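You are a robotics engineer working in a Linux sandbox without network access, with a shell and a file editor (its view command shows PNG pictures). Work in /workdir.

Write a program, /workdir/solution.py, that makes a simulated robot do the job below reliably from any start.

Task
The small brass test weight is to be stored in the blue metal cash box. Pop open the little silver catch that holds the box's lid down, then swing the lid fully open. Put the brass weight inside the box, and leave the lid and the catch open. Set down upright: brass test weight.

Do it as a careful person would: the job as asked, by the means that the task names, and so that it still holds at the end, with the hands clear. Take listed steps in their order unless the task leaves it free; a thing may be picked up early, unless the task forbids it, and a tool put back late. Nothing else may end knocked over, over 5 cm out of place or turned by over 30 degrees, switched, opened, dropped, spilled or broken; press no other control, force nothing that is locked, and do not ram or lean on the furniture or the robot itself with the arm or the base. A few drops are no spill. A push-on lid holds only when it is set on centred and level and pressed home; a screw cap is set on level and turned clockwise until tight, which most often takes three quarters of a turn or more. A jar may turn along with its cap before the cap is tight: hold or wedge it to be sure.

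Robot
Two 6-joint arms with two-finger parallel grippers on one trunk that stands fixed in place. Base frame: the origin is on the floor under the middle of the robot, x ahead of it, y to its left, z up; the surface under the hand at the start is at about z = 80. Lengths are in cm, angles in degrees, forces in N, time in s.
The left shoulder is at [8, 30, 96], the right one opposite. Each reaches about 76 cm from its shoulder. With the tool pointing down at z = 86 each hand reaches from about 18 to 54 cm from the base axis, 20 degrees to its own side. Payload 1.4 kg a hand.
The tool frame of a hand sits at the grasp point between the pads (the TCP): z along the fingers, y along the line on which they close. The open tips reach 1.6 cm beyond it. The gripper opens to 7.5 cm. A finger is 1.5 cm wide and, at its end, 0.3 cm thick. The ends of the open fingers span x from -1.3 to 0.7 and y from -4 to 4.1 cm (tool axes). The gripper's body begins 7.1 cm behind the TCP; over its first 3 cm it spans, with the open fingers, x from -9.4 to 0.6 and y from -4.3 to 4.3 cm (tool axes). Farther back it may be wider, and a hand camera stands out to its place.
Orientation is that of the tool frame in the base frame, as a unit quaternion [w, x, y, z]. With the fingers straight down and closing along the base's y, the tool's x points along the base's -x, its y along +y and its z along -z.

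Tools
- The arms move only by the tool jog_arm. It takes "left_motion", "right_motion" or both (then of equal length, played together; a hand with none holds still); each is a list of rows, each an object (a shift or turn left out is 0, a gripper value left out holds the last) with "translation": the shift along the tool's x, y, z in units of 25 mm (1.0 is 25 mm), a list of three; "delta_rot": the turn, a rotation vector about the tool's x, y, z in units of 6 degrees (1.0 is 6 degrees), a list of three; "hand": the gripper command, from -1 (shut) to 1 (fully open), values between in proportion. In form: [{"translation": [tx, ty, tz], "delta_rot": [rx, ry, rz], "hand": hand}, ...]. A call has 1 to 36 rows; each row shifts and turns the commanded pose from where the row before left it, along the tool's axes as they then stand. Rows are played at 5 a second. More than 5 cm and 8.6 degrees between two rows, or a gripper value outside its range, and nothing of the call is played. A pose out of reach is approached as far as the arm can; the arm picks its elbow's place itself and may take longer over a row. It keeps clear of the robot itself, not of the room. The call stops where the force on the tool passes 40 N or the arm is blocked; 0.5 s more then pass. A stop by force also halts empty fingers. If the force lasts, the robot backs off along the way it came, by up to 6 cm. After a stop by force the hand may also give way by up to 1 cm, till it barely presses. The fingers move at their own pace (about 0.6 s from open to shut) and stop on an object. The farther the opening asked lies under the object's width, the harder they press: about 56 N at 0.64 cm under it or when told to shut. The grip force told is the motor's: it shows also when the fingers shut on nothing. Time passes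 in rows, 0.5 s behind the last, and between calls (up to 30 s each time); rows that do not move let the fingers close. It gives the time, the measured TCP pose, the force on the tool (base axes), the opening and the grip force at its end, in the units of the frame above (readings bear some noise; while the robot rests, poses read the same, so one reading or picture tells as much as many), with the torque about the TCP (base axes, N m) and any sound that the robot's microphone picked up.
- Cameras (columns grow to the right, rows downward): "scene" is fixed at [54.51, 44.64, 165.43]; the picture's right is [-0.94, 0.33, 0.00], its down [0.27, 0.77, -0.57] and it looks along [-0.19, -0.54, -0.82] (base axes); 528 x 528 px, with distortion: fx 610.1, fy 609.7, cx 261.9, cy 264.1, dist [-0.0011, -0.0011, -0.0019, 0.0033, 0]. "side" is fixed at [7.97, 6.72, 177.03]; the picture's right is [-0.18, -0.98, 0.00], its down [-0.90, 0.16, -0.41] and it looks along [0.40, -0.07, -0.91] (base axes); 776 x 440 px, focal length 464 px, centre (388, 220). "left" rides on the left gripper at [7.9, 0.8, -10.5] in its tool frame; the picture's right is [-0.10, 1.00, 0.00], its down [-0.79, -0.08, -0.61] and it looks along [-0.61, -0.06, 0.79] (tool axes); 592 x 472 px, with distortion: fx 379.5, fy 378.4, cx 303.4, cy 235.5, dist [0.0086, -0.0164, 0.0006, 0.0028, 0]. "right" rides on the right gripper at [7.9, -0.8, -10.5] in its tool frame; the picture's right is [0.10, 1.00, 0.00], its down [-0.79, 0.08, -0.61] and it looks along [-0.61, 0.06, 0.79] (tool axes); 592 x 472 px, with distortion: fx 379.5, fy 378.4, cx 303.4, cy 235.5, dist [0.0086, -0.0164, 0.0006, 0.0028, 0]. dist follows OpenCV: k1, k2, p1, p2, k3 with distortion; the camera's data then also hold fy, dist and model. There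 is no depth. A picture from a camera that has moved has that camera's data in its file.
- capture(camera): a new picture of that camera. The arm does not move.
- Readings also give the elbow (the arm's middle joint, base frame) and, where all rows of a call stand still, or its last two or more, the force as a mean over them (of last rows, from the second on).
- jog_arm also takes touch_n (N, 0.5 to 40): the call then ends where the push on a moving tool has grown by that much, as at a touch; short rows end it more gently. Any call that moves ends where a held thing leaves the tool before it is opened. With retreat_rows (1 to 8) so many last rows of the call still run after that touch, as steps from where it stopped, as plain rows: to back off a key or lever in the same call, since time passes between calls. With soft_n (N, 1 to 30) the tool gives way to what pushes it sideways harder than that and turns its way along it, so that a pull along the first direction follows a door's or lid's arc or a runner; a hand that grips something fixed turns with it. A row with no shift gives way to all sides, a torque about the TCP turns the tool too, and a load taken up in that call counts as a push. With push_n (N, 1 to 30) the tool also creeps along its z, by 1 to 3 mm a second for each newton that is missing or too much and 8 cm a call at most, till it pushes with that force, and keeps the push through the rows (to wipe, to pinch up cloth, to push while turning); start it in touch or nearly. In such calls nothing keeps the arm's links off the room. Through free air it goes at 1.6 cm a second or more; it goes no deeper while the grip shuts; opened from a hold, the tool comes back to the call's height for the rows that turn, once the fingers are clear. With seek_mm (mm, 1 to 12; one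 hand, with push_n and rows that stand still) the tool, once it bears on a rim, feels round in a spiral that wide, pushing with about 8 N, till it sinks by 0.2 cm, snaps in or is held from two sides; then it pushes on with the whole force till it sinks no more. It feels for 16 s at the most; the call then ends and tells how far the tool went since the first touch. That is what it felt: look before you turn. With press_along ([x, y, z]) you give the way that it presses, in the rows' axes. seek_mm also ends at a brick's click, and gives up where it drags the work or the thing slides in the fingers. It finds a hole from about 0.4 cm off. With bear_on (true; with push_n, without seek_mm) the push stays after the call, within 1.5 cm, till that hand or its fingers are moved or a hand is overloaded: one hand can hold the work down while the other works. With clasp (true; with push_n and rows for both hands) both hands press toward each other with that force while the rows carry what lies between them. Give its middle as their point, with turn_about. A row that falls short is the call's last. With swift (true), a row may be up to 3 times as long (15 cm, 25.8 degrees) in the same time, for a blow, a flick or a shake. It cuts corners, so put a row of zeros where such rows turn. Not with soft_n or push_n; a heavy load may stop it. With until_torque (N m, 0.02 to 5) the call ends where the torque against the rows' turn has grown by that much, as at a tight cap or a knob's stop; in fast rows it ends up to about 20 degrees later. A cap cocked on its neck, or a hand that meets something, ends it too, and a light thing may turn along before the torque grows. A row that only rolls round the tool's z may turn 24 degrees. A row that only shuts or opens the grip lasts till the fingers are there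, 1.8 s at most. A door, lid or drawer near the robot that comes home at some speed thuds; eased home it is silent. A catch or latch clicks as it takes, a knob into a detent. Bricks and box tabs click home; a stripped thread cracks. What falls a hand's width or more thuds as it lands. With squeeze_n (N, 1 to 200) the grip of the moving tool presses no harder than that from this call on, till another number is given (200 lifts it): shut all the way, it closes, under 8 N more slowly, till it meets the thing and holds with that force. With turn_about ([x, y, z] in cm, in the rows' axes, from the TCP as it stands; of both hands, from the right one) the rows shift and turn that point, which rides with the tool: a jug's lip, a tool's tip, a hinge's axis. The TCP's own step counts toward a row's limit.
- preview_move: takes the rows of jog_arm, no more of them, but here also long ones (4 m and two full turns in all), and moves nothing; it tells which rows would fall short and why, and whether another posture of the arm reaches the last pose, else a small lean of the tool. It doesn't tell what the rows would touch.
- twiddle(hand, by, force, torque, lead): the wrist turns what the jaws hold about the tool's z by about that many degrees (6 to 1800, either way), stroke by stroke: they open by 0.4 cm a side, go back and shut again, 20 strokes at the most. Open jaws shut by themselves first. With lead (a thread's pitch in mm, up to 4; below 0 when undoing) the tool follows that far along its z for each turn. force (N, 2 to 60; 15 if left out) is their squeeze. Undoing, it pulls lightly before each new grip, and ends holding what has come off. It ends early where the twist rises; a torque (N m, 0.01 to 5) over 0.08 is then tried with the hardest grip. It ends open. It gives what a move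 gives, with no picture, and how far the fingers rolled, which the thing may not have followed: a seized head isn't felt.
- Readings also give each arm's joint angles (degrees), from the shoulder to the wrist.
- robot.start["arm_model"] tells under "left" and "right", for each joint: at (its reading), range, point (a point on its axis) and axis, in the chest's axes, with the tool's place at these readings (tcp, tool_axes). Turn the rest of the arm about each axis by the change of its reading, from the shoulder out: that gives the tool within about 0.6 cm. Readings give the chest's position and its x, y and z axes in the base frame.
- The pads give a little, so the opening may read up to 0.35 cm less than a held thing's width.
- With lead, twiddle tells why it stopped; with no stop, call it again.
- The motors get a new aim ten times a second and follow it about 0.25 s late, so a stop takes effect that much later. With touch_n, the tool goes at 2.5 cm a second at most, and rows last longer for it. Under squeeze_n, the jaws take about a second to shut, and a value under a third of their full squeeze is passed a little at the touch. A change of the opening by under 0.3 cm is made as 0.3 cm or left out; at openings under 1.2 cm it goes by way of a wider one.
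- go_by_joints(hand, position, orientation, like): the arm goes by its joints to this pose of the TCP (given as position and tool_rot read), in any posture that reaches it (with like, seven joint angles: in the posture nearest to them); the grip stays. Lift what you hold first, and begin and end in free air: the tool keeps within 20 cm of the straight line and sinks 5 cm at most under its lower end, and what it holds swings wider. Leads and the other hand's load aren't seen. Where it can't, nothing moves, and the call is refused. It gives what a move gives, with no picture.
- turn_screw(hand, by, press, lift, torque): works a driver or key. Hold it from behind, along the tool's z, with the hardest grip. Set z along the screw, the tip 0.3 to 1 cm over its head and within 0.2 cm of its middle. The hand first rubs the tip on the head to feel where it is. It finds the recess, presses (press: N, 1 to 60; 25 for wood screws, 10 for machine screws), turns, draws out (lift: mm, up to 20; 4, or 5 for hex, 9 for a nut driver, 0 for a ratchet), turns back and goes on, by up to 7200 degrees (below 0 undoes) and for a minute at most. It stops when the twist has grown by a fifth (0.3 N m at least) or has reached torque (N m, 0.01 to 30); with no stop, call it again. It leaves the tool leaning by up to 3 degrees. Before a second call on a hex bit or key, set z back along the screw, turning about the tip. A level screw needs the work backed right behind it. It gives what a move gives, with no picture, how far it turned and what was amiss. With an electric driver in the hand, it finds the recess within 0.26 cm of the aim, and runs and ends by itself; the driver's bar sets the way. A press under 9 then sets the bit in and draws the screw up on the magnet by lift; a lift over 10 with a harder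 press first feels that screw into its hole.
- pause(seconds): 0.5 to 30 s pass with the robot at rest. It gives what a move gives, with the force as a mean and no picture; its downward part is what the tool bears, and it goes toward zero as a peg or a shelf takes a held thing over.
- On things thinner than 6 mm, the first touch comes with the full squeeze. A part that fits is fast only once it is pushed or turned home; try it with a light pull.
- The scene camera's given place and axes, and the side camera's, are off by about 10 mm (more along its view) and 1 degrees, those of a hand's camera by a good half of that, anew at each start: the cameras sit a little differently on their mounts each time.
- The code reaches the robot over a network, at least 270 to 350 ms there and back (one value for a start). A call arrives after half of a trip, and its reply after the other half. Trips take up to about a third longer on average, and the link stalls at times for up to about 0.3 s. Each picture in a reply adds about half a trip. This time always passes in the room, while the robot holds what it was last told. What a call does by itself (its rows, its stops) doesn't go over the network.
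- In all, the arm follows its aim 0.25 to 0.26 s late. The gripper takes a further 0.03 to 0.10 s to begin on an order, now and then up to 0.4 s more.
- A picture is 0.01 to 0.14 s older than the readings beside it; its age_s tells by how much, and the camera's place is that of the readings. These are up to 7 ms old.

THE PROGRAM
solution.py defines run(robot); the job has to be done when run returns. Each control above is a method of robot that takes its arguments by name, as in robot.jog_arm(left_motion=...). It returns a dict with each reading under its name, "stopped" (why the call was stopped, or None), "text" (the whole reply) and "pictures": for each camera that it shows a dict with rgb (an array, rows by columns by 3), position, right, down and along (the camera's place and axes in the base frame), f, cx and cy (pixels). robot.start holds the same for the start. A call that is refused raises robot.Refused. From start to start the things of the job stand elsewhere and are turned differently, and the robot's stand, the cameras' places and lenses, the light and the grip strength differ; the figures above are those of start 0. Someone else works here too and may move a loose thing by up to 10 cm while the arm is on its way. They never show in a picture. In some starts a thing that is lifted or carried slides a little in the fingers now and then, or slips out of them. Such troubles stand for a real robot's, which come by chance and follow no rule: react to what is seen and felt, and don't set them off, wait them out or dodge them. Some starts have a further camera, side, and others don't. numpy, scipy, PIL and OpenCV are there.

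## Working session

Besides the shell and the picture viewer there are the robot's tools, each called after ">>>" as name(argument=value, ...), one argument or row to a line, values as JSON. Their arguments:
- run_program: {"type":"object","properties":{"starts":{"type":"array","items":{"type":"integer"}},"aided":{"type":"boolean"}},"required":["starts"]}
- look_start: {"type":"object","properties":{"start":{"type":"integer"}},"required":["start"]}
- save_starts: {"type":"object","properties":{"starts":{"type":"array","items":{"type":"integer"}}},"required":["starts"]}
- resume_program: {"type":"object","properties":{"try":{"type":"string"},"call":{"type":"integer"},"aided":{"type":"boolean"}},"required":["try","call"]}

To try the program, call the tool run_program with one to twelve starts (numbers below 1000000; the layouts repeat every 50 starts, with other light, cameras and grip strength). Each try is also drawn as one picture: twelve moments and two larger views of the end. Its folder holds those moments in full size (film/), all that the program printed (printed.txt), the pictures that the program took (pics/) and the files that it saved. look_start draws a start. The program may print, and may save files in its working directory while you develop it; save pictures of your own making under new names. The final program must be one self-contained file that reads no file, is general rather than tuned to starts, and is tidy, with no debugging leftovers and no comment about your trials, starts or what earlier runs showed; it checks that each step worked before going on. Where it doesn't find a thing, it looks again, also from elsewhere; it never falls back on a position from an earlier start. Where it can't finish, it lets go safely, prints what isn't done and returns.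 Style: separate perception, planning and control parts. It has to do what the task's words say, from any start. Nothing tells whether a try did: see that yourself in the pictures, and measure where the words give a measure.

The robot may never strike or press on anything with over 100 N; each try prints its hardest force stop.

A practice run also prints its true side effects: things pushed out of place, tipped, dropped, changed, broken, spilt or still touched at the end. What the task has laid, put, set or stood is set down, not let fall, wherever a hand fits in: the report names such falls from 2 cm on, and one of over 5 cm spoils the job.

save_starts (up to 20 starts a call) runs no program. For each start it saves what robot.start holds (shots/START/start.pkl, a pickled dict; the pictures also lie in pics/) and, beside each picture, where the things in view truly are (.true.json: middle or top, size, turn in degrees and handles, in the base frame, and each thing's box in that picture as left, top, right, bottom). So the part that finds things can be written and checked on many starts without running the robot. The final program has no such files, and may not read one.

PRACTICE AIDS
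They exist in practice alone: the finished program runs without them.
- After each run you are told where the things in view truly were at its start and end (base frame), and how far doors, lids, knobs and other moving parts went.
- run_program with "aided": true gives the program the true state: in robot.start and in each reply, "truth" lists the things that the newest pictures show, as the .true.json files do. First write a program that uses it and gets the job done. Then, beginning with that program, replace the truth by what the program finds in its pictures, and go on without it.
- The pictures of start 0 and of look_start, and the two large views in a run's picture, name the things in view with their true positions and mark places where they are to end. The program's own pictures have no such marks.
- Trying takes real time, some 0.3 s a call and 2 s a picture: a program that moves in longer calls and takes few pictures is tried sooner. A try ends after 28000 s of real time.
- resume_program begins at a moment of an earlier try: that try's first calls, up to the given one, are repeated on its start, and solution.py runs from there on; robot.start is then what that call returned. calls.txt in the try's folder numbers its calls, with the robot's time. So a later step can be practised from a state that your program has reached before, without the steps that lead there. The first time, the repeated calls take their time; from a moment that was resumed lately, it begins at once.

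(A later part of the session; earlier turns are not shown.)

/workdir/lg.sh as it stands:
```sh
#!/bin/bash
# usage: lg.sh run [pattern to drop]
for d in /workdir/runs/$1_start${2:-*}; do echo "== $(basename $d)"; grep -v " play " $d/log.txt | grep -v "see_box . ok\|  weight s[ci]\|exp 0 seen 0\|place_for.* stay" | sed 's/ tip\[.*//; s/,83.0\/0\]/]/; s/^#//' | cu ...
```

>>> run_program(
  starts=[55,112,120,113,131,109,123,135],
  aided=true,
)

```text
start 55: the program ran to its end; ended at 246 s after 136 calls; force stops 0; side effects: none; picture: runs/029_start55/film.png
truly, at the start (base frame, cm): float box catch middle [64.3, 4.8, 85.5], turned to 0.0 degrees (shut 0.0, open 80.0); float box lid middle [61.1, -3.3, 87.9], turned to -0.0 degrees (shut 0.0, open 105.0); brass test weight middle [65.7, 11.3, 83.0], turned -88.0 degrees; float box middle [61.2, -3.6, 83.7], turned 161.0 degrees
truly, at the end (base frame, cm): float box catch middle [64.0, 4.7, 84.7], turned to 80.0 degrees (shut 0.0, open 80.0); float box lid middle [57.2, -13.2, 95.8], turned to 105.0 degrees (shut 0.0, open 105.0); brass test weight middle [55.4, -2.3, 83.3], turned -69.0 degrees; float box top [60.5, -3.7, 80.3], turned 162.0 degrees
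truly, parts that move: float box catch turns from 0 (shut) to 80 (open) degrees: 0 at the start, 0 to 80 on the way, 80 at the end; float box lid turns from 0 (shut) to 105 (open) degrees: -0 at the start, -0 to 105 on the way, 105 at the end; scale power switch turns from 9 (shut) to -9 (open) degrees: -9 at the start, -9 to -9 on the way, -9 at the end; print key slides from 0 (shut) to 4 (open) mm: -0 at the start, -0 to -0 on the way, -0 at the end; label roll lid turns from 0 (shut) to 105 (open) degrees: -0 at the start, -0 to -0 on the way, -0 at the end; lime key slides from 0 (shut) to 4 (open) mm: -0 at the start, -0 to -0 on the way, -0 at the end; dial scale needle turns from -45 (shut) to 390 (open) degrees: 0.2 at the start, 0.2 to 0.2 on the way, 0.2 at the end

start 112: the program ran to its end; ended at 909 s after 368 calls; force stops 0; side effects: test weight tipped; test weight was dropped, not set down; brass test weight was let fall 7 cm into its place; picture: runs/029_start112/film.png
truly, at the start (base frame, cm): float box catch middle [63.5, -8.1, 85.5], turned to 0.0 degrees (shut 0.0, open 80.0); float box lid middle [54.9, -6.4, 87.9], turned to -0.0 degrees (shut 0.0, open 105.0); brass test weight middle [47.3, 18.2, 83.0], turned -50.0 degrees; float box middle [54.6, -6.6, 83.7], turned 82.0 degrees; print key middle [81.5, 38.0, 85.8], slid to -0.0 (shut 0.0, open 0.4); scale power switch middle [83.8, 30.8, 85.8], turned to -9.0 degrees (shut 9.0, open -9.0); onion key middle [81.5, 44.4, 85.8], slid to -0.0 (shut 0.0, open 0.4)
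truly, at the end (base frame, cm): float box catch middle [59.2, -11.3, 84.7], turned to 80.0 degrees (shut 0.0, open 80.0); float box lid middle [42.1, -2.5, 95.8], turned to 105.0 degrees (shut 0.0, open 105.0); brass test weight middle [56.5, -23.8, 81.9], turned -11.0 degrees; float box top [51.3, -6.9, 80.3], turned 66.0 degrees
truly, parts that move: float box catch turns from 0 (shut) to 80 (open) degrees: 0 at the start, 0 to 80 on the way, 80 at the end; float box lid turns from 0 (shut) to 105 (open) degrees: -0 at the start, -0 to 105 on the way, 105 at the end; print key slides from 0 (shut) to 4 (open) mm: -0 at the start, -0 to -0 on the way, -0 at the end; scale power switch turns from 9 (shut) to -9 (open) degrees: -9 at the start, -9 to -9 on the way, -9 at the end; onion key slides from 0 (shut) to 4 (open) mm: -0 at the start, -0 to -0 on the way, -0 at the end; label roll lid turns from 0 (shut) to 105 (open) degrees: -0 at the start, -0 to -0 on the way, -0 at the end; dial scale needle turns from -45 (shut) to 390 (open) degrees: 0.2 at the start, 0.2 to 0.2 on the way, 0.2 at the end; tare key slides from 0 (shut) to 4 (open) mm: -0 at the start, -0 to -0 on the way, -0 at the end

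start 120: the program ran to its end; ended at 346 s after 189 calls; force stops 0; side effects: none; picture: runs/029_start120/film.png
truly, at the start (base frame, cm): float box catch middle [37.6, -0.1, 85.5], turned to 0.0 degrees (shut 0.0, open 80.0); float box lid middle [46.1, -2.2, 87.9], turned to -0.0 degrees (shut 0.0, open 105.0); brass test weight middle [46.6, 21.4, 83.0], turned 145.0 degrees; float box middle [46.4, -2.0, 83.7], turned -101.0 degrees; scale power switch middle [68.8, 35.8, 85.8], turned to -9.0 degrees (shut 9.0, open -9.0); print key middle [66.5, 43.0, 85.8], slid to -0.0 (shut 0.0, open 0.4); label printer middle [69.6, 27.1, 83.6], turned -90.0 degrees; onion key middle [66.5, 49.4, 85.8], slid to -0.0 (shut 0.0, open 0.4); tare key middle [70.9, 44.0, 85.8], slid to -0.0 (shut 0.0, open 0.4); label roll lid middle [74.5, 27.1, 87.6], turned to -0.0 degrees (shut 0.0, open 105.0); lime key middle [66.5, 54.0, 85.8], slid to -0.0 (shut 0.0, open 0.4); chilli key middle [70.9, 49.4, 85.8], slid to -0.0 (shut 0.0, open 0.4); avocado key middle [66.5, 58.6, 85.8], slid to -0.0 (shut 0.0, open 0.4); cucumber key middle [70.9, 54.0, 85.8], slid to -0.0 (shut 0.0, open 0.4); bruised tomato middle [75.5, 9.8, 83.0], turned -90.0 degrees; tomato key middle [70.9, 58.6, 85.8], slid to -0.0 (shut 0.0, open 0.4)
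truly, at the end (base frame, cm): float box catch middle [37.6, -1.3, 84.7], turned to 80.0 degrees (shut 0.0, open 80.0); float box lid middle [56.5, -4.7, 95.8], turned to 105.0 degrees (shut 0.0, open 105.0); brass test weight middle [45.2, -1.8, 83.3], turned 159.0 degrees; float box top [46.4, -3.2, 80.3], turned -97.0 degrees; print key middle [66.5, 43.0, 85.8], slid to -0.0 (shut 0.0, open 0.4); onion key middle [66.5, 49.4, 85.8], slid to -0.0 (shut 0.0, open 0.4); lime key middle [66.5, 54.0, 85.8], slid to -0.0 (shut 0.0, open 0.4); scale power switch middle [68.8, 35.8, 85.8], turned to -9.0 degrees (shut 9.0, open -9.0); avocado key middle [66.5, 58.6, 85.8], slid to -0.0 (shut 0.0, open 0.4)
truly, parts that move: float box catch turns from 0 (shut) to 80 (open) degrees: 0 at the start, 0 to 80 on the way, 80 at the end; float box lid turns from 0 (shut) to 105 (open) degrees: -0 at the start, -0 to 105 on the way, 105 at the end; scale power switch turns from 9 (shut) to -9 (open) degrees: -9 at the start, -9 to -9 on the way, -9 at the end; print key slides from 0 (shut) to 4 (open) mm: -0 at the start, -0 to -0 on the way, -0 at the end; onion key slides from 0 (shut) to 4 (open) mm: -0 at the start, -0 to -0 on the way, -0 at the end; tare key slides from 0 (shut) to 4 (open) mm: -0 at the start, -0 to -0 on the way, -0 at the end; label roll lid turns from 0 (shut) to 105 (open) degrees: -0 at the start, -0 to -0 on the way, -0 at the end; lime key slides from 0 (shut) to 4 (open) mm: -0 at the start, -0 to -0 on the way, -0 at the end

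start 113: the program ran to its end; ended at 709 s after 375 calls; force stops 0; side effects: none; picture: runs/029_start113/film.png
truly, at the start (base frame, cm): float box catch middle [46.4, -4.8, 85.5], turned to 0.0 degrees (shut 0.0, open 80.0); float box lid middle [45.1, 3.9, 87.9], turned to -0.0 degrees (shut 0.0, open 105.0); brass test weight middle [49.5, 38.3, 83.0], turned -173.0 degrees; float box middle [44.9, 4.1, 83.7], turned 11.0 degrees; print key middle [71.5, 43.0, 85.8], slid to -0.0 (shut 0.0, open 0.4); scale power switch middle [73.8, 35.8, 85.8], turned to -9.0 degrees (shut 9.0, open -9.0); label printer middle [74.6, 27.1, 83.6], turned -90.0 degrees; onion key middle [71.5, 49.4, 85.8], slid to -0.0 (shut 0.0, open 0.4); tare key middle [75.9, 44.0, 85.8], slid to -0.0 (shut 0.0, open 0.4); lime key middle [71.5, 54.0, 85.8], slid to -0.0 (shut 0.0, open 0.4); label roll lid middle [79.5, 27.1, 87.6], turned to -0.0 degrees (shut 0.0, open 105.0); chilli key middle [75.9, 49.4, 85.8], slid to -0.0 (shut 0.0, open 0.4); cucumber key middle [75.9, 54.0, 85.8], slid to -0.0 (shut 0.0, open 0.4)
truly, at the end (base frame, cm): float box catch middle [45.8, -4.7, 84.7], turned to 80.0 degrees (shut 0.0, open 80.0); float box lid middle [43.1, 14.3, 95.8], turned to 105.0 degrees (shut 0.0, open 105.0); brass test weight middle [44.7, 2.7, 83.3], turned 77.0 degrees; float box top [44.8, 4.3, 80.3], turned 11.0 degrees
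truly, parts that move: float box catch turns from 0 (shut) to 80 (open) degrees: 0 at the start, 0 to 80 on the way, 80 at the end; float box lid turns from 0 (shut) to 105 (open) degrees: -0 at the start, -0 to 105 on the way, 105 at the end; print key slides from 0 (shut) to 4 (open) mm: -0 at the start, -0 to -0 on the way, -0 at the end; scale power switch turns from 9 (shut) to -9 (open) degrees: -9 at the start, -9 to -9 on the way, -9 at the end; onion key slides from 0 (shut) to 4 (open) mm: -0 at the start, -0 to -0 on the way, -0 at the end; tare key slides from 0 (shut) to 4 (open) mm: -0 at the start, -0 to -0 on the way, -0 at the end; lime key slides from 0 (shut) to 4 (open) mm: -0 at the start, -0 to -0 on the way, -0 at the end; label roll lid turns from 0 (shut) to 105 (open) degrees: -0 at the start, -0 to -0 on the way, -0 at the end

start 131: the program ran to its end; ended at 545 s after 290 calls; force stops 0; side effects: none; picture: runs/029_start131/film.png
truly, at the start (base frame, cm): float box catch middle [61.8, -14.6, 85.5], turned to 0.0 degrees (shut 0.0, open 80.0); float box lid middle [53.7, -11.3, 87.9], turned to -0.0 degrees (shut 0.0, open 105.0); brass test weight middle [49.0, 27.1, 83.0], turned 51.0 degrees; float box middle [53.4, -11.4, 83.7], turned 71.0 degrees; print key middle [76.5, 33.0, 85.8], slid to -0.0 (shut 0.0, open 0.4); onion key middle [76.5, 39.4, 85.8], slid to -0.0 (shut 0.0, open 0.4); lime key middle [76.5, 44.0, 85.8], slid to -0.0 (shut 0.0, open 0.4); scale power switch middle [78.8, 25.8, 85.8], turned to -9.0 degrees (shut 9.0, open -9.0); avocado key middle [76.5, 48.6, 85.8], slid to -0.0 (shut 0.0, open 0.4); tare key middle [80.9, 34.0, 85.8], slid to -0.0 (shut 0.0, open 0.4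); label printer middle [79.6, 17.1, 83.6], turned -90.0 degrees; chilli key middle [80.9, 39.4, 85.8], slid to -0.0 (shut 0.0, open 0.4); cucumber key middle [80.9, 44.0, 85.8], slid to -0.0 (shut 0.0, open 0.4)
truly, at the end (base frame, cm): float box catch middle [60.7, -14.3, 84.7], turned to 80.0 degrees (shut 0.0, open 80.0); float box lid middle [42.7, -7.8, 95.8], turned to 105.0 degrees (shut 0.0, open 105.0); brass test weight middle [54.1, -4.0, 83.3], turned -103.0 degrees; float box top [52.3, -11.0, 80.3], turned 73.0 degrees; float box middle [52.3, -11.0, 83.7], turned 73.0 degrees
truly, parts that move: float box catch turns from 0 (shut) to 80 (open) degrees: 0 at the start, 0 to 80 on the way, 80 at the end; float box lid turns from 0 (shut) to 105 (open) degrees: -0 at the start, -0 to 105 on the way, 105 at the end; print key slides from 0 (shut) to 4 (open) mm: -0 at the start, -0 to -0 on the way, -0 at the end; onion key slides from 0 (shut) to 4 (open) mm: -0 at the start, -0 to -0 on the way, -0 at the end; lime key slides from 0 (shut) to 4 (open) mm: -0 at the start, -0 to -0 on the way, -0 at the end; scale power switch turns from 9 (shut) to -9 (open) degrees: -9 at the start, -9 to -9 on the way, -9 at the end; avocado key slides from 0 (shut) to 4 (open) mm: -0 at the start, -0 to -0 on the way, -0 at the end; tare key slides from 0 (shut) to 4 (open) mm: -0 at the start, -0 to -0 on the way, -0 at the end

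start 109: the program ran to its end; ended at 504 s after 244 calls; force stops 0; side effects: none; picture: runs/029_start109/film.png
truly, at the start (base frame, cm): float box catch middle [63.4, -11.5, 85.5], turned to 0.0 degrees (shut 0.0, open 80.0); float box lid middle [54.7, -12.5, 87.9], turned to -0.0 degrees (shut 0.0, open 105.0); brass test weight middle [39.3, 24.2, 83.0], turned 41.0 degrees; float box middle [54.5, -12.7, 83.7], turned 99.0 degrees; print key middle [71.5, 38.0, 85.8], slid to -0.0 (shut 0.0, open 0.4); scale power switch middle [73.8, 30.8, 85.8], turned to -9.0 degrees (shut 9.0, open -9.0); onion key middle [71.5, 44.4, 85.8], slid to -0.0 (shut 0.0, open 0.4); label printer middle [74.6, 22.1, 83.6], turned -90.0 degrees; lime key middle [71.5, 49.0, 85.8], slid to -0.0 (shut 0.0, open 0.4); tare key middle [75.9, 39.0, 85.8], slid to -0.0 (shut 0.0, open 0.4); chilli key middle [75.9, 44.4, 85.8], slid to -0.0 (shut 0.0, open 0.4); avocado key middle [71.5, 53.6, 85.8], slid to -0.0 (shut 0.0, open 0.4); label roll lid middle [79.5, 22.1, 87.6], turned to -0.0 degrees (shut 0.0, open 105.0); cucumber key middle [75.9, 49.0, 85.8], slid to -0.0 (shut 0.0, open 0.4); tomato key middle [75.9, 53.6, 85.8], slid to -0.0 (shut 0.0, open 0.4)
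truly, at the end (base frame, cm): float box catch middle [61.2, -13.4, 84.7], turned to 80.0 degrees (shut 0.0, open 80.0); float box lid middle [42.0, -14.1, 95.8], turned to 105.0 degrees (shut 0.0, open 105.0); brass test weight middle [51.3, -6.6, 83.3], turned 56.0 degrees; float box top [52.1, -13.4, 80.3], turned 95.0 degrees; float box middle [52.1, -13.4, 83.7], turned 95.0 degrees
truly, parts that move: float box catch turns from 0 (shut) to 80 (open) degrees: 0 at the start, 0 to 80 on the way, 80 at the end; float box lid turns from 0 (shut) to 105 (open) degrees: -0 at the start, -0 to 105 on the way, 105 at the end; print key slides from 0 (shut) to 4 (open) mm: -0 at the start, -0 to -0 on the way, -0 at the end; scale power switch turns from 9 (shut) to -9 (open) degrees: -9 at the start, -9 to -9 on the way, -9 at the end; onion key slides from 0 (shut) to 4 (open) mm: -0 at the start, -0 to -0 on the way, -0 at the end; lime key slides from 0 (shut) to 4 (open) mm: -0 at the start, -0 to -0 on the way, -0 at the end; tare key slides from 0 (shut) to 4 (open) mm: -0 at the start, -0 to -0 on the way, -0 at the end; chilli key slides from 0 (shut) to 4 (open) mm: -0 at the start, -0 to -0 on the way, -0 at the end

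start 123: the program ran to its end; ended at 387 s after 191 calls; force stops 0; side effects: none; picture: runs/029_start123/film.png
truly, at the start (base frame, cm): float box catch middle [50.6, -8.0, 85.5], turned to 0.0 degrees (shut 0.0, open 80.0); float box lid middle [47.6, -16.2, 87.9], turned to -0.0 degrees (shut 0.0, open 105.0); brass test weight middle [46.8, 11.3, 83.0], turned -8.0 degrees; float box middle [47.7, -16.5, 83.7], turned 163.0 degrees; print key middle [66.5, 33.0, 85.8], slid to -0.0 (shut 0.0, open 0.4); scale power switch middle [68.8, 25.8, 85.8], turned to -9.0 degrees (shut 9.0, open -9.0); label printer middle [69.6, 17.1, 83.6], turned -90.0 degrees; label roll lid middle [74.5, 17.1, 87.6], turned to -0.0 degrees (shut 0.0, open 105.0); price scale middle [79.8, 37.0, 96.7], turned -90.0 degrees; platter of the price scale middle [83.7, 37.0, 87.6], turned -90.0 degrees
truly, at the end (base frame, cm): float box catch middle [50.6, -8.1, 84.7], turned to 80.0 degrees (shut 0.0, open 80.0); float box lid middle [44.5, -26.3, 95.8], turned to 105.0 degrees (shut 0.0, open 105.0); brass test weight middle [55.0, -18.7, 83.3], turned -55.0 degrees; float box top [47.5, -16.5, 80.3], turned 164.0 degrees; float box middle [47.5, -16.5, 83.7], turned 164.0 degrees; lime key middle [66.5, 44.0, 85.8], slid to -0.0 (shut 0.0, open 0.4); avocado key middle [66.5, 48.6, 85.8], slid to -0.0 (shut 0.0, open 0.4); print key middle [66.5, 33.0, 85.8], slid to -0.0 (shut 0.0, open 0.4)
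truly, parts that move: float box catch turns from 0 (shut) to 80 (open) degrees: 0 at the start, 0 to 80 on the way, 80 at the end; float box lid turns from 0 (shut) to 105 (open) degrees: -0 at the start, -0 to 105 on the way, 105 at the end; print key slides from 0 (shut) to 4 (open) mm: -0 at the start, -0 to -0 on the way, -0 at the end; scale power switch turns from 9 (shut) to -9 (open) degrees: -9 at the start, -9 to -9 on the way, -9 at the end; label roll lid turns from 0 (shut) to 105 (open) degrees: -0 at the start, -0 to -0 on the way, -0 at the end; onion key slides from 0 (shut) to 4 (open) mm: -0 at the start, -0 to -0 on the way, -0 at the end; tare key slides from 0 (shut) to 4 (open) mm: -0 at the start, -0 to -0 on the way, -0 at the end; chilli key slides from 0 (shut) to 4 (open) mm: -0 at the start, -0 to -0 on the way, -0 at the end

start 135: the program ran to its end; ended at 433 s after 236 calls; force stops 0; side effects: none; picture: runs/029_start135/film.png
truly, at the start (base frame, cm): float box catch middle [46.9, -6.2, 85.5], turned to 0.0 degrees (shut 0.0, open 80.0); float box lid middle [53.1, -12.4, 87.9], turned to -0.0 degrees (shut 0.0, open 105.0); brass test weight middle [50.8, 13.8, 83.0], turned 146.0 degrees; float box middle [53.4, -12.4, 83.7], turned -132.0 degrees; print key middle [66.5, 38.0, 85.8], slid to -0.0 (shut 0.0, open 0.4); scale power switch middle [68.8, 30.8, 85.8], turned to -9.0 degrees (shut 9.0, open -9.0); onion key middle [66.5, 44.4, 85.8], slid to -0.0 (shut 0.0, open 0.4); label printer middle [69.6, 22.1, 83.6], turned -90.0 degrees; tare key middle [70.9, 39.0, 85.8], slid to -0.0 (shut 0.0, open 0.4); lime key middle [66.5, 49.0, 85.8], slid to -0.0 (shut 0.0, open 0.4); chilli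 key middle [70.9, 44.4, 85.8], slid to -0.0 (shut 0.0, open 0.4); label roll lid middle [74.5, 22.1, 87.6], turned to -0.0 degrees (shut 0.0, open 105.0); avocado key middle [66.5, 53.6, 85.8], slid to -0.0 (shut 0.0, open 0.4); cucumber key middle [70.9, 49.0, 85.8], slid to -0.0 (shut 0.0, open 0.4); tomato key middle [70.9, 53.6, 85.8], slid to -0.0 (shut 0.0, open 0.4); bruised tomato middle [75.5, 4.8, 83.0], turned -90.0 degrees
truly, at the end (base frame, cm): float box catch middle [47.6, -6.0, 84.7], turned to 80.0 degrees (shut 0.0, open 80.0); float box lid middle [61.1, -19.5, 95.8], turned to 105.0 degrees (shut 0.0, open 105.0); brass test weight middle [51.6, -13.7, 83.3], turned 41.0 degrees; float box top [53.7, -12.5, 80.3], turned -132.0 degrees; onion key middle [66.5, 44.4, 85.8], slid to -0.0 (shut 0.0, open 0.4); print key middle [66.5, 38.0, 85.8], slid to -0.0 (shut 0.0, open 0.4); lime key middle [66.5, 49.0, 85.8], slid to -0.0 (shut 0.0, open 0.4); avocado key middle [66.5, 53.6, 85.8], slid to -0.0 (shut 0.0, open 0.4); float box middle [53.7, -12.5, 83.7], turned -132.0 degrees; scale power switch middle [68.8, 30.8, 85.8], turned to -9.0 degrees (shut 9.0, open -9.0)
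truly, parts that move: float box catch turns from 0 (shut) to 80 (open) degrees: 0 at the start, 0 to 80 on the way, 80 at the end; float box lid turns from 0 (shut) to 105 (open) degrees: -0 at the start, -0 to 105 on the way, 105 at the end; print key slides from 0 (shut) to 4 (open) mm: -0 at the start, -0 to -0 on the way, -0 at the end; scale power switch turns from 9 (shut) to -9 (open) degrees: -9 at the start, -9 to -9 on the way, -9 at the end; onion key slides from 0 (shut) to 4 (open) mm: -0 at the start, -0 to -0 on the way, -0 at the end; tare key slides from 0 (shut) to 4 (open) mm: -0 at the start, -0 to -0 on the way, -0 at the end; lime key slides from 0 (shut) to 4 (open) mm: -0 at the start, -0 to -0 on the way, -0 at the end; chilli key slides from 0 (shut) to 4 (open) mm: -0 at the start, -0 to -0 on the way, -0 at the end
```

```bash
cd /workdir && ./lg.sh 029 112 | head -200
```

```text
== 029_start112
10 find_box True [54.55 -6.72 81.79] lid0.0 edge0.0 home[0.0,-0] T[c0.0 l-0.0 b54.6,-6.6,82.0 w47.3,18.2]
14 place_for_catch ([-1.1, 1.7], -20) right
21 see_box r BAD s0.50 c0.30 d0.57 sur2.2 box[55.69 -6.92 81.81] lid0.0
35 swing right w5.0 legs1 -2.5 T[c0.0 l-0.0 b52.7,-7.4,64.0 w47.3,18.2]
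40 find_box True [53.8  -7.53 64.02] lid0.0 edge45.1 home[2.1,18] T[c0.0 l-0.0 b52.7,-7.4,64.0 w47.3,18.2]
42 drag_box home[2.1,18] T[c0.0 l-0.0 b52.7,-7.4,64.0 w47.3,18.2]
49 see_box r BAD s0.49 c0.32 d0.52 sur6.0 box[53.84 -7.49 64.16] lid0.0
69 read_catch exp 40 seen 0 (12.5) asp1.9 -> 0 T[c0.0 l-0.0 b52.7,-7.4,64.0 w47.3,18.2]
69 push_catch right -3.6 29-40
95 read_catch exp 40 seen 26 (2.1) asp1.0 -> 26 T[c13.2 l-0.0 b52.7,-7.4,64.0 w47.3,18.2]
95 push_catch right -4.4 21-40
97 see_box r BAD s0.41 c0.24 d0.76 sur0.5 box[54.57 -7.72 65.19] lid0.0
99 PRINT A step failed: the box has moved. T[c13.2 l-0.0 b52.7,-7.4,64.0 w47.3,18.2]
103 find_box True [53.96 -7.48 64.28] lid0.0 edge45.1 home[1.7,17] T[c13.2 l-0.0 b52.7,-7.4,64.0 w47.3,18.2]
106 find_box True [53.94 -7.47 64.31] lid0.0 edge45.1 home[1.7,17] T[c13.2 l-0.0 b52.7,-7.4,64.0 w47.3,18.2]
111 read_catch exp 26 seen 12 (3.1) asp1.0 -> 12 T[c13.2 l-0.0 b52.7,-7.4,64.0 w47.3,18.2]
137 read_catch exp 43 seen 46 (2.5) asp1.0 -> 46 T[c45.3 l-0.0 b52.7,-7.4,64.0 w47.3,18.2]
137 push_catch right -1.0 40-40
164 read_catch exp 61 seen 80 (13.4) asp1.9 -> 80 T[c80.0 l-0.0 b52.6,-7.5,64.0 w47.3,18.2]
164 push_catch right -1.5 80-80
186 swing right w0.8 legs1 -1.9 T[c80.0 l105.0 b51.9,-7.4,66.0 w47.3,18.2]
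191 find_box True [53.05 -7.53 65.79] lid105.0 edge45.1 home[2.4,15] T[c80.0 l105.0 b51.9,-7.4,66.0 w47.3,18.2]
193 open_lid 105.0 home[2.4,15] T[c80.0 l105.0 b51.9,-7.4,66.0 w47.3,18.2]
196  weight right 0.93 [50.64 18.23 82.56] up1
198  weight right 0.93 [49.53 18.16 83.15] up1
INDUCED SLIDE mode 0
205 PRINT A step failed: induced. T[c80.0 l105.0 b51.9,-7.4,66.0 w47.2,18.1,83.1/0]
207  load 0.86 shift[ 0.24 -0.01  0.71] turn[ 0.   -2.23 -0.  ] T[c80.0 l105.0 b51.9,-7.4,66.0 w47.2,18.1,83.1/0]
210 find_box True [53.05 -7.54 65.81] lid105.0 edge45.1 home[2.4,15] T[c80.0 l105.0 b51.9,-7.4,66.0 w43.9,18.6,83.0/5]
212 find_box True [53.03 -7.55 65.83] lid105.0 edge45.1 home[2.4,15] T[c80.0 l105.0 b51.9,-7.4,66.0 w43.9,18.6,83.0/5]
212 open_lid 105.0 home[2.4,15] T[c80.0 l105.0 b51.9,-7.4,66.0 w43.9,18.6,83.0/5]
213  load 0.89 shift[-0.15  0.04  0.53] turn[ 0.   -3.74  0.  ] T[c80.0 l105.0 b51.9,-7.4,66.0 w43.9,18.6,83.0/5]
    heard: thud
219  load 0.91 shift[-0.39 -0.03  0.28] turn[ 0.   -6.66 -0.  ] T[c80.0 l-0.0 b51.7,-7.5,67.0 w49.0,-9.9,94.1/6]
229 PRINT A step failed: the weight has not met the ground where it should. T[c80.0 l-0.0 b51.7,-7.5,67.0 w51.0,-9.0,91.3/2]
231  load 0.88 shift[-0.08  0.18 -0.03] turn[-0.  -0.8  0. ] T[c80.0 l-0.0 b51.7,-7.5,67.0 w51.0,-9.0,91.3/2]
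234 find_box True [52.87 -7.7  66.49] lid0.0 edge45.1 home[2.7,15] T[c80.0 l-0.0 b51.7,-7.5,67.0 w53.1,-7.2,91.2/0]
236 find_box True [52.87 -7.7  66.49] lid0.0 edge45.1 home[2.7,15] T[c80.0 l-0.0 b51.7,-7.5,67.0 w53.2,-7.1,91.2/0]
237  load 0.88 shift[-0.07  0.23 -0.16] turn[-0.   1.6  0. ] T[c80.0 l-0.0 b51.7,-7.5,67.0 w53.2,-7.1,91.2/0]
243  load 0.85 shift[-0.2   0.2   0.05] turn[ 0.   -1.98  0.  ] T[c80.0 l-0.0 b51.7,-7.5,67.0 w52.1,-32.5,90.7/5]
261  weight right 0.93 [ 57.45 -29.21  82.36] up1
261 put_down r p-40K -2.3 [ 57.05 -29.7 ] T[c80.0 l-0.0 b51.7,-7.5,67.0 w55.4,-29.3]
288 swing left w5.0 legs1 -0.9 T[c80.0 l105.0 b51.3,-6.9,66.0 w55.4,-29.3]
293 find_box True [52.27 -6.95 65.8 ] lid105.0 edge45.1 home[2.9,16] T[c80.0 l105.0 b51.3,-6.9,66.0 w55.4,-29.3]
295 open_lid 105.0 home[2.9,16] T[c80.0 l105.0 b51.3,-6.9,66.0 w55.4,-29.3]
298 see_box r BAD s0.36 c0.33 d0.44 sur0.5 box[52.27 -6.95 65.8 ] lid105.0
299  weight right 0.96 [ 57.08 -29.61  82.53] up1
301  weight right 0.97 [ 56.84 -29.61  82.8 ] up1
314 PRINT A step failed: the right arm was stopped: stopped in row 3 (right hand): the held thing left the tool; the commanded pose is now the measure
319 find_box True [52.25 -6.95 65.8 ] lid105.0 edge45.1 home[2.9,16] T[c80.0 l105.0 b51.3,-6.9,66.0 w56.5,-23.8,81.9/90]
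322 find_box True [52.26 -6.95 65.83] lid105.0 edge45.1 home[2.9,15] T[c80.0 l105.0 b51.3,-6.9,66.0 w56.5,-23.8,81.9/90]
324 open_lid 105.0 home[2.9,15] T[c80.0 l105.0 b51.3,-6.9,66.0 w56.5,-23.8,81.9/90]
324 PRINT A step failed: there is no way to move the weight. T[c80.0 l105.0 b51.3,-6.9,66.0 w56.5,-23.8,81.9/90]
326 find_box True [52.25 -6.95 65.8 ] lid105.0 edge45.1 home[2.9,16] T[c80.0 l105.0 b51.3,-6.9,66.0 w56.5,-23.8,81.9/90]
328 open_lid 105.0 home[2.9,16] T[c80.0 l105.0 b51.3,-6.9,66.0 w56.5,-23.8,81.9/90]
328 PRINT A step failed: there is no way to move the weight. T[c80.0 l105.0 b51.3,-6.9,66.0 w56.5,-23.8,81.9/90]
330 find_box True [52.25 -6.95 65.82] lid105.0 edge45.1 home[2.9,15] T[c80.0 l105.0 b51.3,-6.9,66.0 w56.5,-23.8,81.9/90]
332 open_lid 105.0 home[2.9,15] T[c80.0 l105.0 b51.3,-6.9,66.0 w56.5,-23.8,81.9/90]
332 PRINT A step failed: there is no way to move the weight. T[c80.0 l105.0 b51.3,-6.9,66.0 w56.5,-23.8,81.9/90]
334 find_box True [52.25 -6.95 65.79] lid105.0 edge45.1 home[2.9,16] T[c80.0 l105.0 b51.3,-6.9,66.0 w56.5,-23.8,81.9/90]
336 open_lid 105.0 home[2.9,16] T[c80.0 l105.0 b51.3,-6.9,66.0 w56.5,-23.8,81.9/90]
336 PRINT A step failed: there is no way to move the weight. T[c80.0 l105.0 b51.3,-6.9,66.0 w56.5,-23.8,81.9/90]
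338 find_box True [52.24 -6.95 65.79] lid105.0 edge45.1 home[2.9,16] T[c80.0 l105.0 b51.3,-6.9,66.0 w56.5,-23.8,81.9/90]
340 open_lid 105.0 home[2.9,16] T[c80.0 l105.0 b51.3,-6.9,66.0 w56.5,-23.8,81.9/90]
340 PRINT A step failed: there is no way to move the weight. T[c80.0 l105.0 b51.3,-6.9,66.0 w56.5,-23.8,81.9/90]
342 find_box True [52.24 -6.95 65.81] lid105.0 edge45.1 home[2.9,15] T[c80.0 l105.0 b51.3,-6.9,66.0 w56.5,-23.8,81.9/90]
344 open_lid 105.0 home[2.9,15] T[c80.0 l105.0 b51.3,-6.9,66.0 w56.5,-23.8,81.9/90]
344 PRINT A step failed: there is no way to move the weight. T[c80.0 l105.0 b51.3,-6.9,66.0 w56.5,-23.8,81.9/90]
346 find_box True [52.24 -6.95 65.78] lid105.0 edge45.1 home[2.9,16] T[c80.0 l105.0 b51.3,-6.9,66.0 w56.5,-23.8,81.9/90]
348 open_lid 105.0 home[2.9,16] T[c80.0 l105.0 b51.3,-6.9,66.0 w56.5,-23.8,81.9/90]
348 PRINT A step failed: there is no way to move the weight. T[c80.0 l105.0 b51.3,-6.9,66.0 w56.5,-23.8,81.9/90]
350 find_box True [52.24 -6.95 65.78] lid105.0 edge45.1 home[2.9,16] T[c80.0 l105.0 b51.3,-6.9,66.0 w56.5,-23.8,81.9/90]
352 open_lid 105.0 home[2.9,16] T[c80.0 l105.0 b51.3,-6.9,66.0 w56.5,-23.8,81.9/90]
352 PRINT A step failed: there is no way to move the weight. T[c80.0 l105.0 b51.3,-6.9,66.0 w56.5,-23.8,81.9/90]
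354 find_box True [52.23 -6.95 65.79] lid105.0 edge45.1 home[2.9,15] T[c80.0 l105.0 b51.3,-6.9,66.0 w56.5,-23.8,81.9/90]
356 open_lid 105.0 home[2.9,15] T[c80.0 l105.0 b51.3,-6.9,66.0 w56.5,-23.8,81.9/90]
356 PRINT A step failed: there is no way to move the weight. T[c80.0 l105.0 b51.3,-6.9,66.0 w56.5,-23.8,81.9/90]
358 find_box True [52.23 -6.95 65.8 ] lid105.0 edge45.1 home[2.9,15] T[c80.0 l105.0 b51.3,-6.9,66.0 w56.5,-23.8,81.9/90]
360 open_lid 105.0 home[2.9,15] T[c80.0 l105.0 b51.3,-6.9,66.0 w56.5,-23.8,81.9/90]
360 PRINT A step failed: there is no way to move the weight. T[c80.0 l105.0 b51.3,-6.9,66.0 w56.5,-23.8,81.9/90]
362 find_box True [52.23 -6.95 65.79] lid105.0 edge45.1 home[2.9,15] T[c80.0 l105.0 b51.3,-6.9,66.0 w56.5,-23.8,81.9/90]
364 open_lid 105.0 home[2.9,15] T[c80.0 l105.0 b51.3,-6.9,66.0 w56.5,-23.8,81.9/90]
364 PRINT A step failed: there is no way to move the weight. T[c80.0 l105.0 b51.3,-6.9,66.0 w56.5,-23.8,81.9/90]
366 find_box True [52.23 -6.95 65.78] lid105.0 edge45.1 home[2.9,15] T[c80.0 l105.0 b51.3,-6.9,66.0 w56.5,-23.8,81.9/90]
368 open_lid 105.0 home[2.9,15] T[c80.0 l105.0 b51.3,-6.9,66.0 w56.5,-23.8,81.9/90]
368 PRINT A step failed: there is no way to move the weight. T[c80.0 l105.0 b51.3,-6.9,66.0 w56.5,-23.8,81.9/90]
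368 PRINT the weight is not set down in the box T[c80.0 l105.0 b51.3,-6.9,66.0 w56.5,-23.8,81.9/90]
END calls 368 t676.0 cpu421 real1275 T[c80.0 l105.0 b51.3,-6.9,66.0 w56.5,-23.8,81.9/90]
```

```bash
cd /workdir && wc -l src/*.py && cat lg.sh mk.sh && cat dev/knob.py
```

```text
   369 src/a_geometry.py
   714 src/b_perception.py
   198 src/c_planning.py
   118 src/d_catch.py
   255 src/e_lid.py
   258 src/f_weight.py
   185 src/g_control.py
   476 src/h_job.py
  2573 total
#!/bin/bash
# usage: lg.sh run [pattern to drop]
for d in /workdir/runs/$1_start${2:-*}; do echo "== $(basename $d)"; grep -v " play " $d/log.txt | grep -v "see_box . ok\|  weight s[ci]\|exp 0 seen 0\|place_for.* stay" | sed 's/ tip\[.*//; s/,83.0\/0\]/]/; s/^#//' | cut -c1-150; done
#!/bin/bash
# usage: mk.sh verbose [devfile]
cd /workdir; (cat src/*.py; echo "VERBOSE=$1"; cat dev/wrap.py $2) > solution.py; python3 -c "import solution"
# dev only: makes the weight's body slide out of the pads once, to test the recovery
_run2=run
def is55(): return norm(np.array(DEV['home0'])-(61.1,-3.3))<1.0
def run(robot):
    DEV['home0']=_things(robot.start)['float box']['centre'][:2]
    if is55(): robot.start['pictures'].pop('side',None)
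    _run2(robot)
_wk=Hand.work
def _wk2(self,poses,*a,**k):
    mode=int(round(abs(DEV['home0'][0]*10)))%2
    if self.grasp is not None and not DEV.get('done') and not is55() and not is_by_knob(self.grasp):
        DEV['done']=True
        log(f'INDUCED SLIDE mode {mode}')
        self.grip(4.3)
        self.move(shifted(self.pose,(5.0-at(self.grasp,TIP)[2])*Z),0.8)
        self.grip(0.0,50)
        if mode: _wk(self,through([self.pose,shifted(self.pose,6*Z)]),1.5,0.8)
        raise Failed('induced')
    return _wk(self,poses,*a,**k)
Hand.work=_wk2
```

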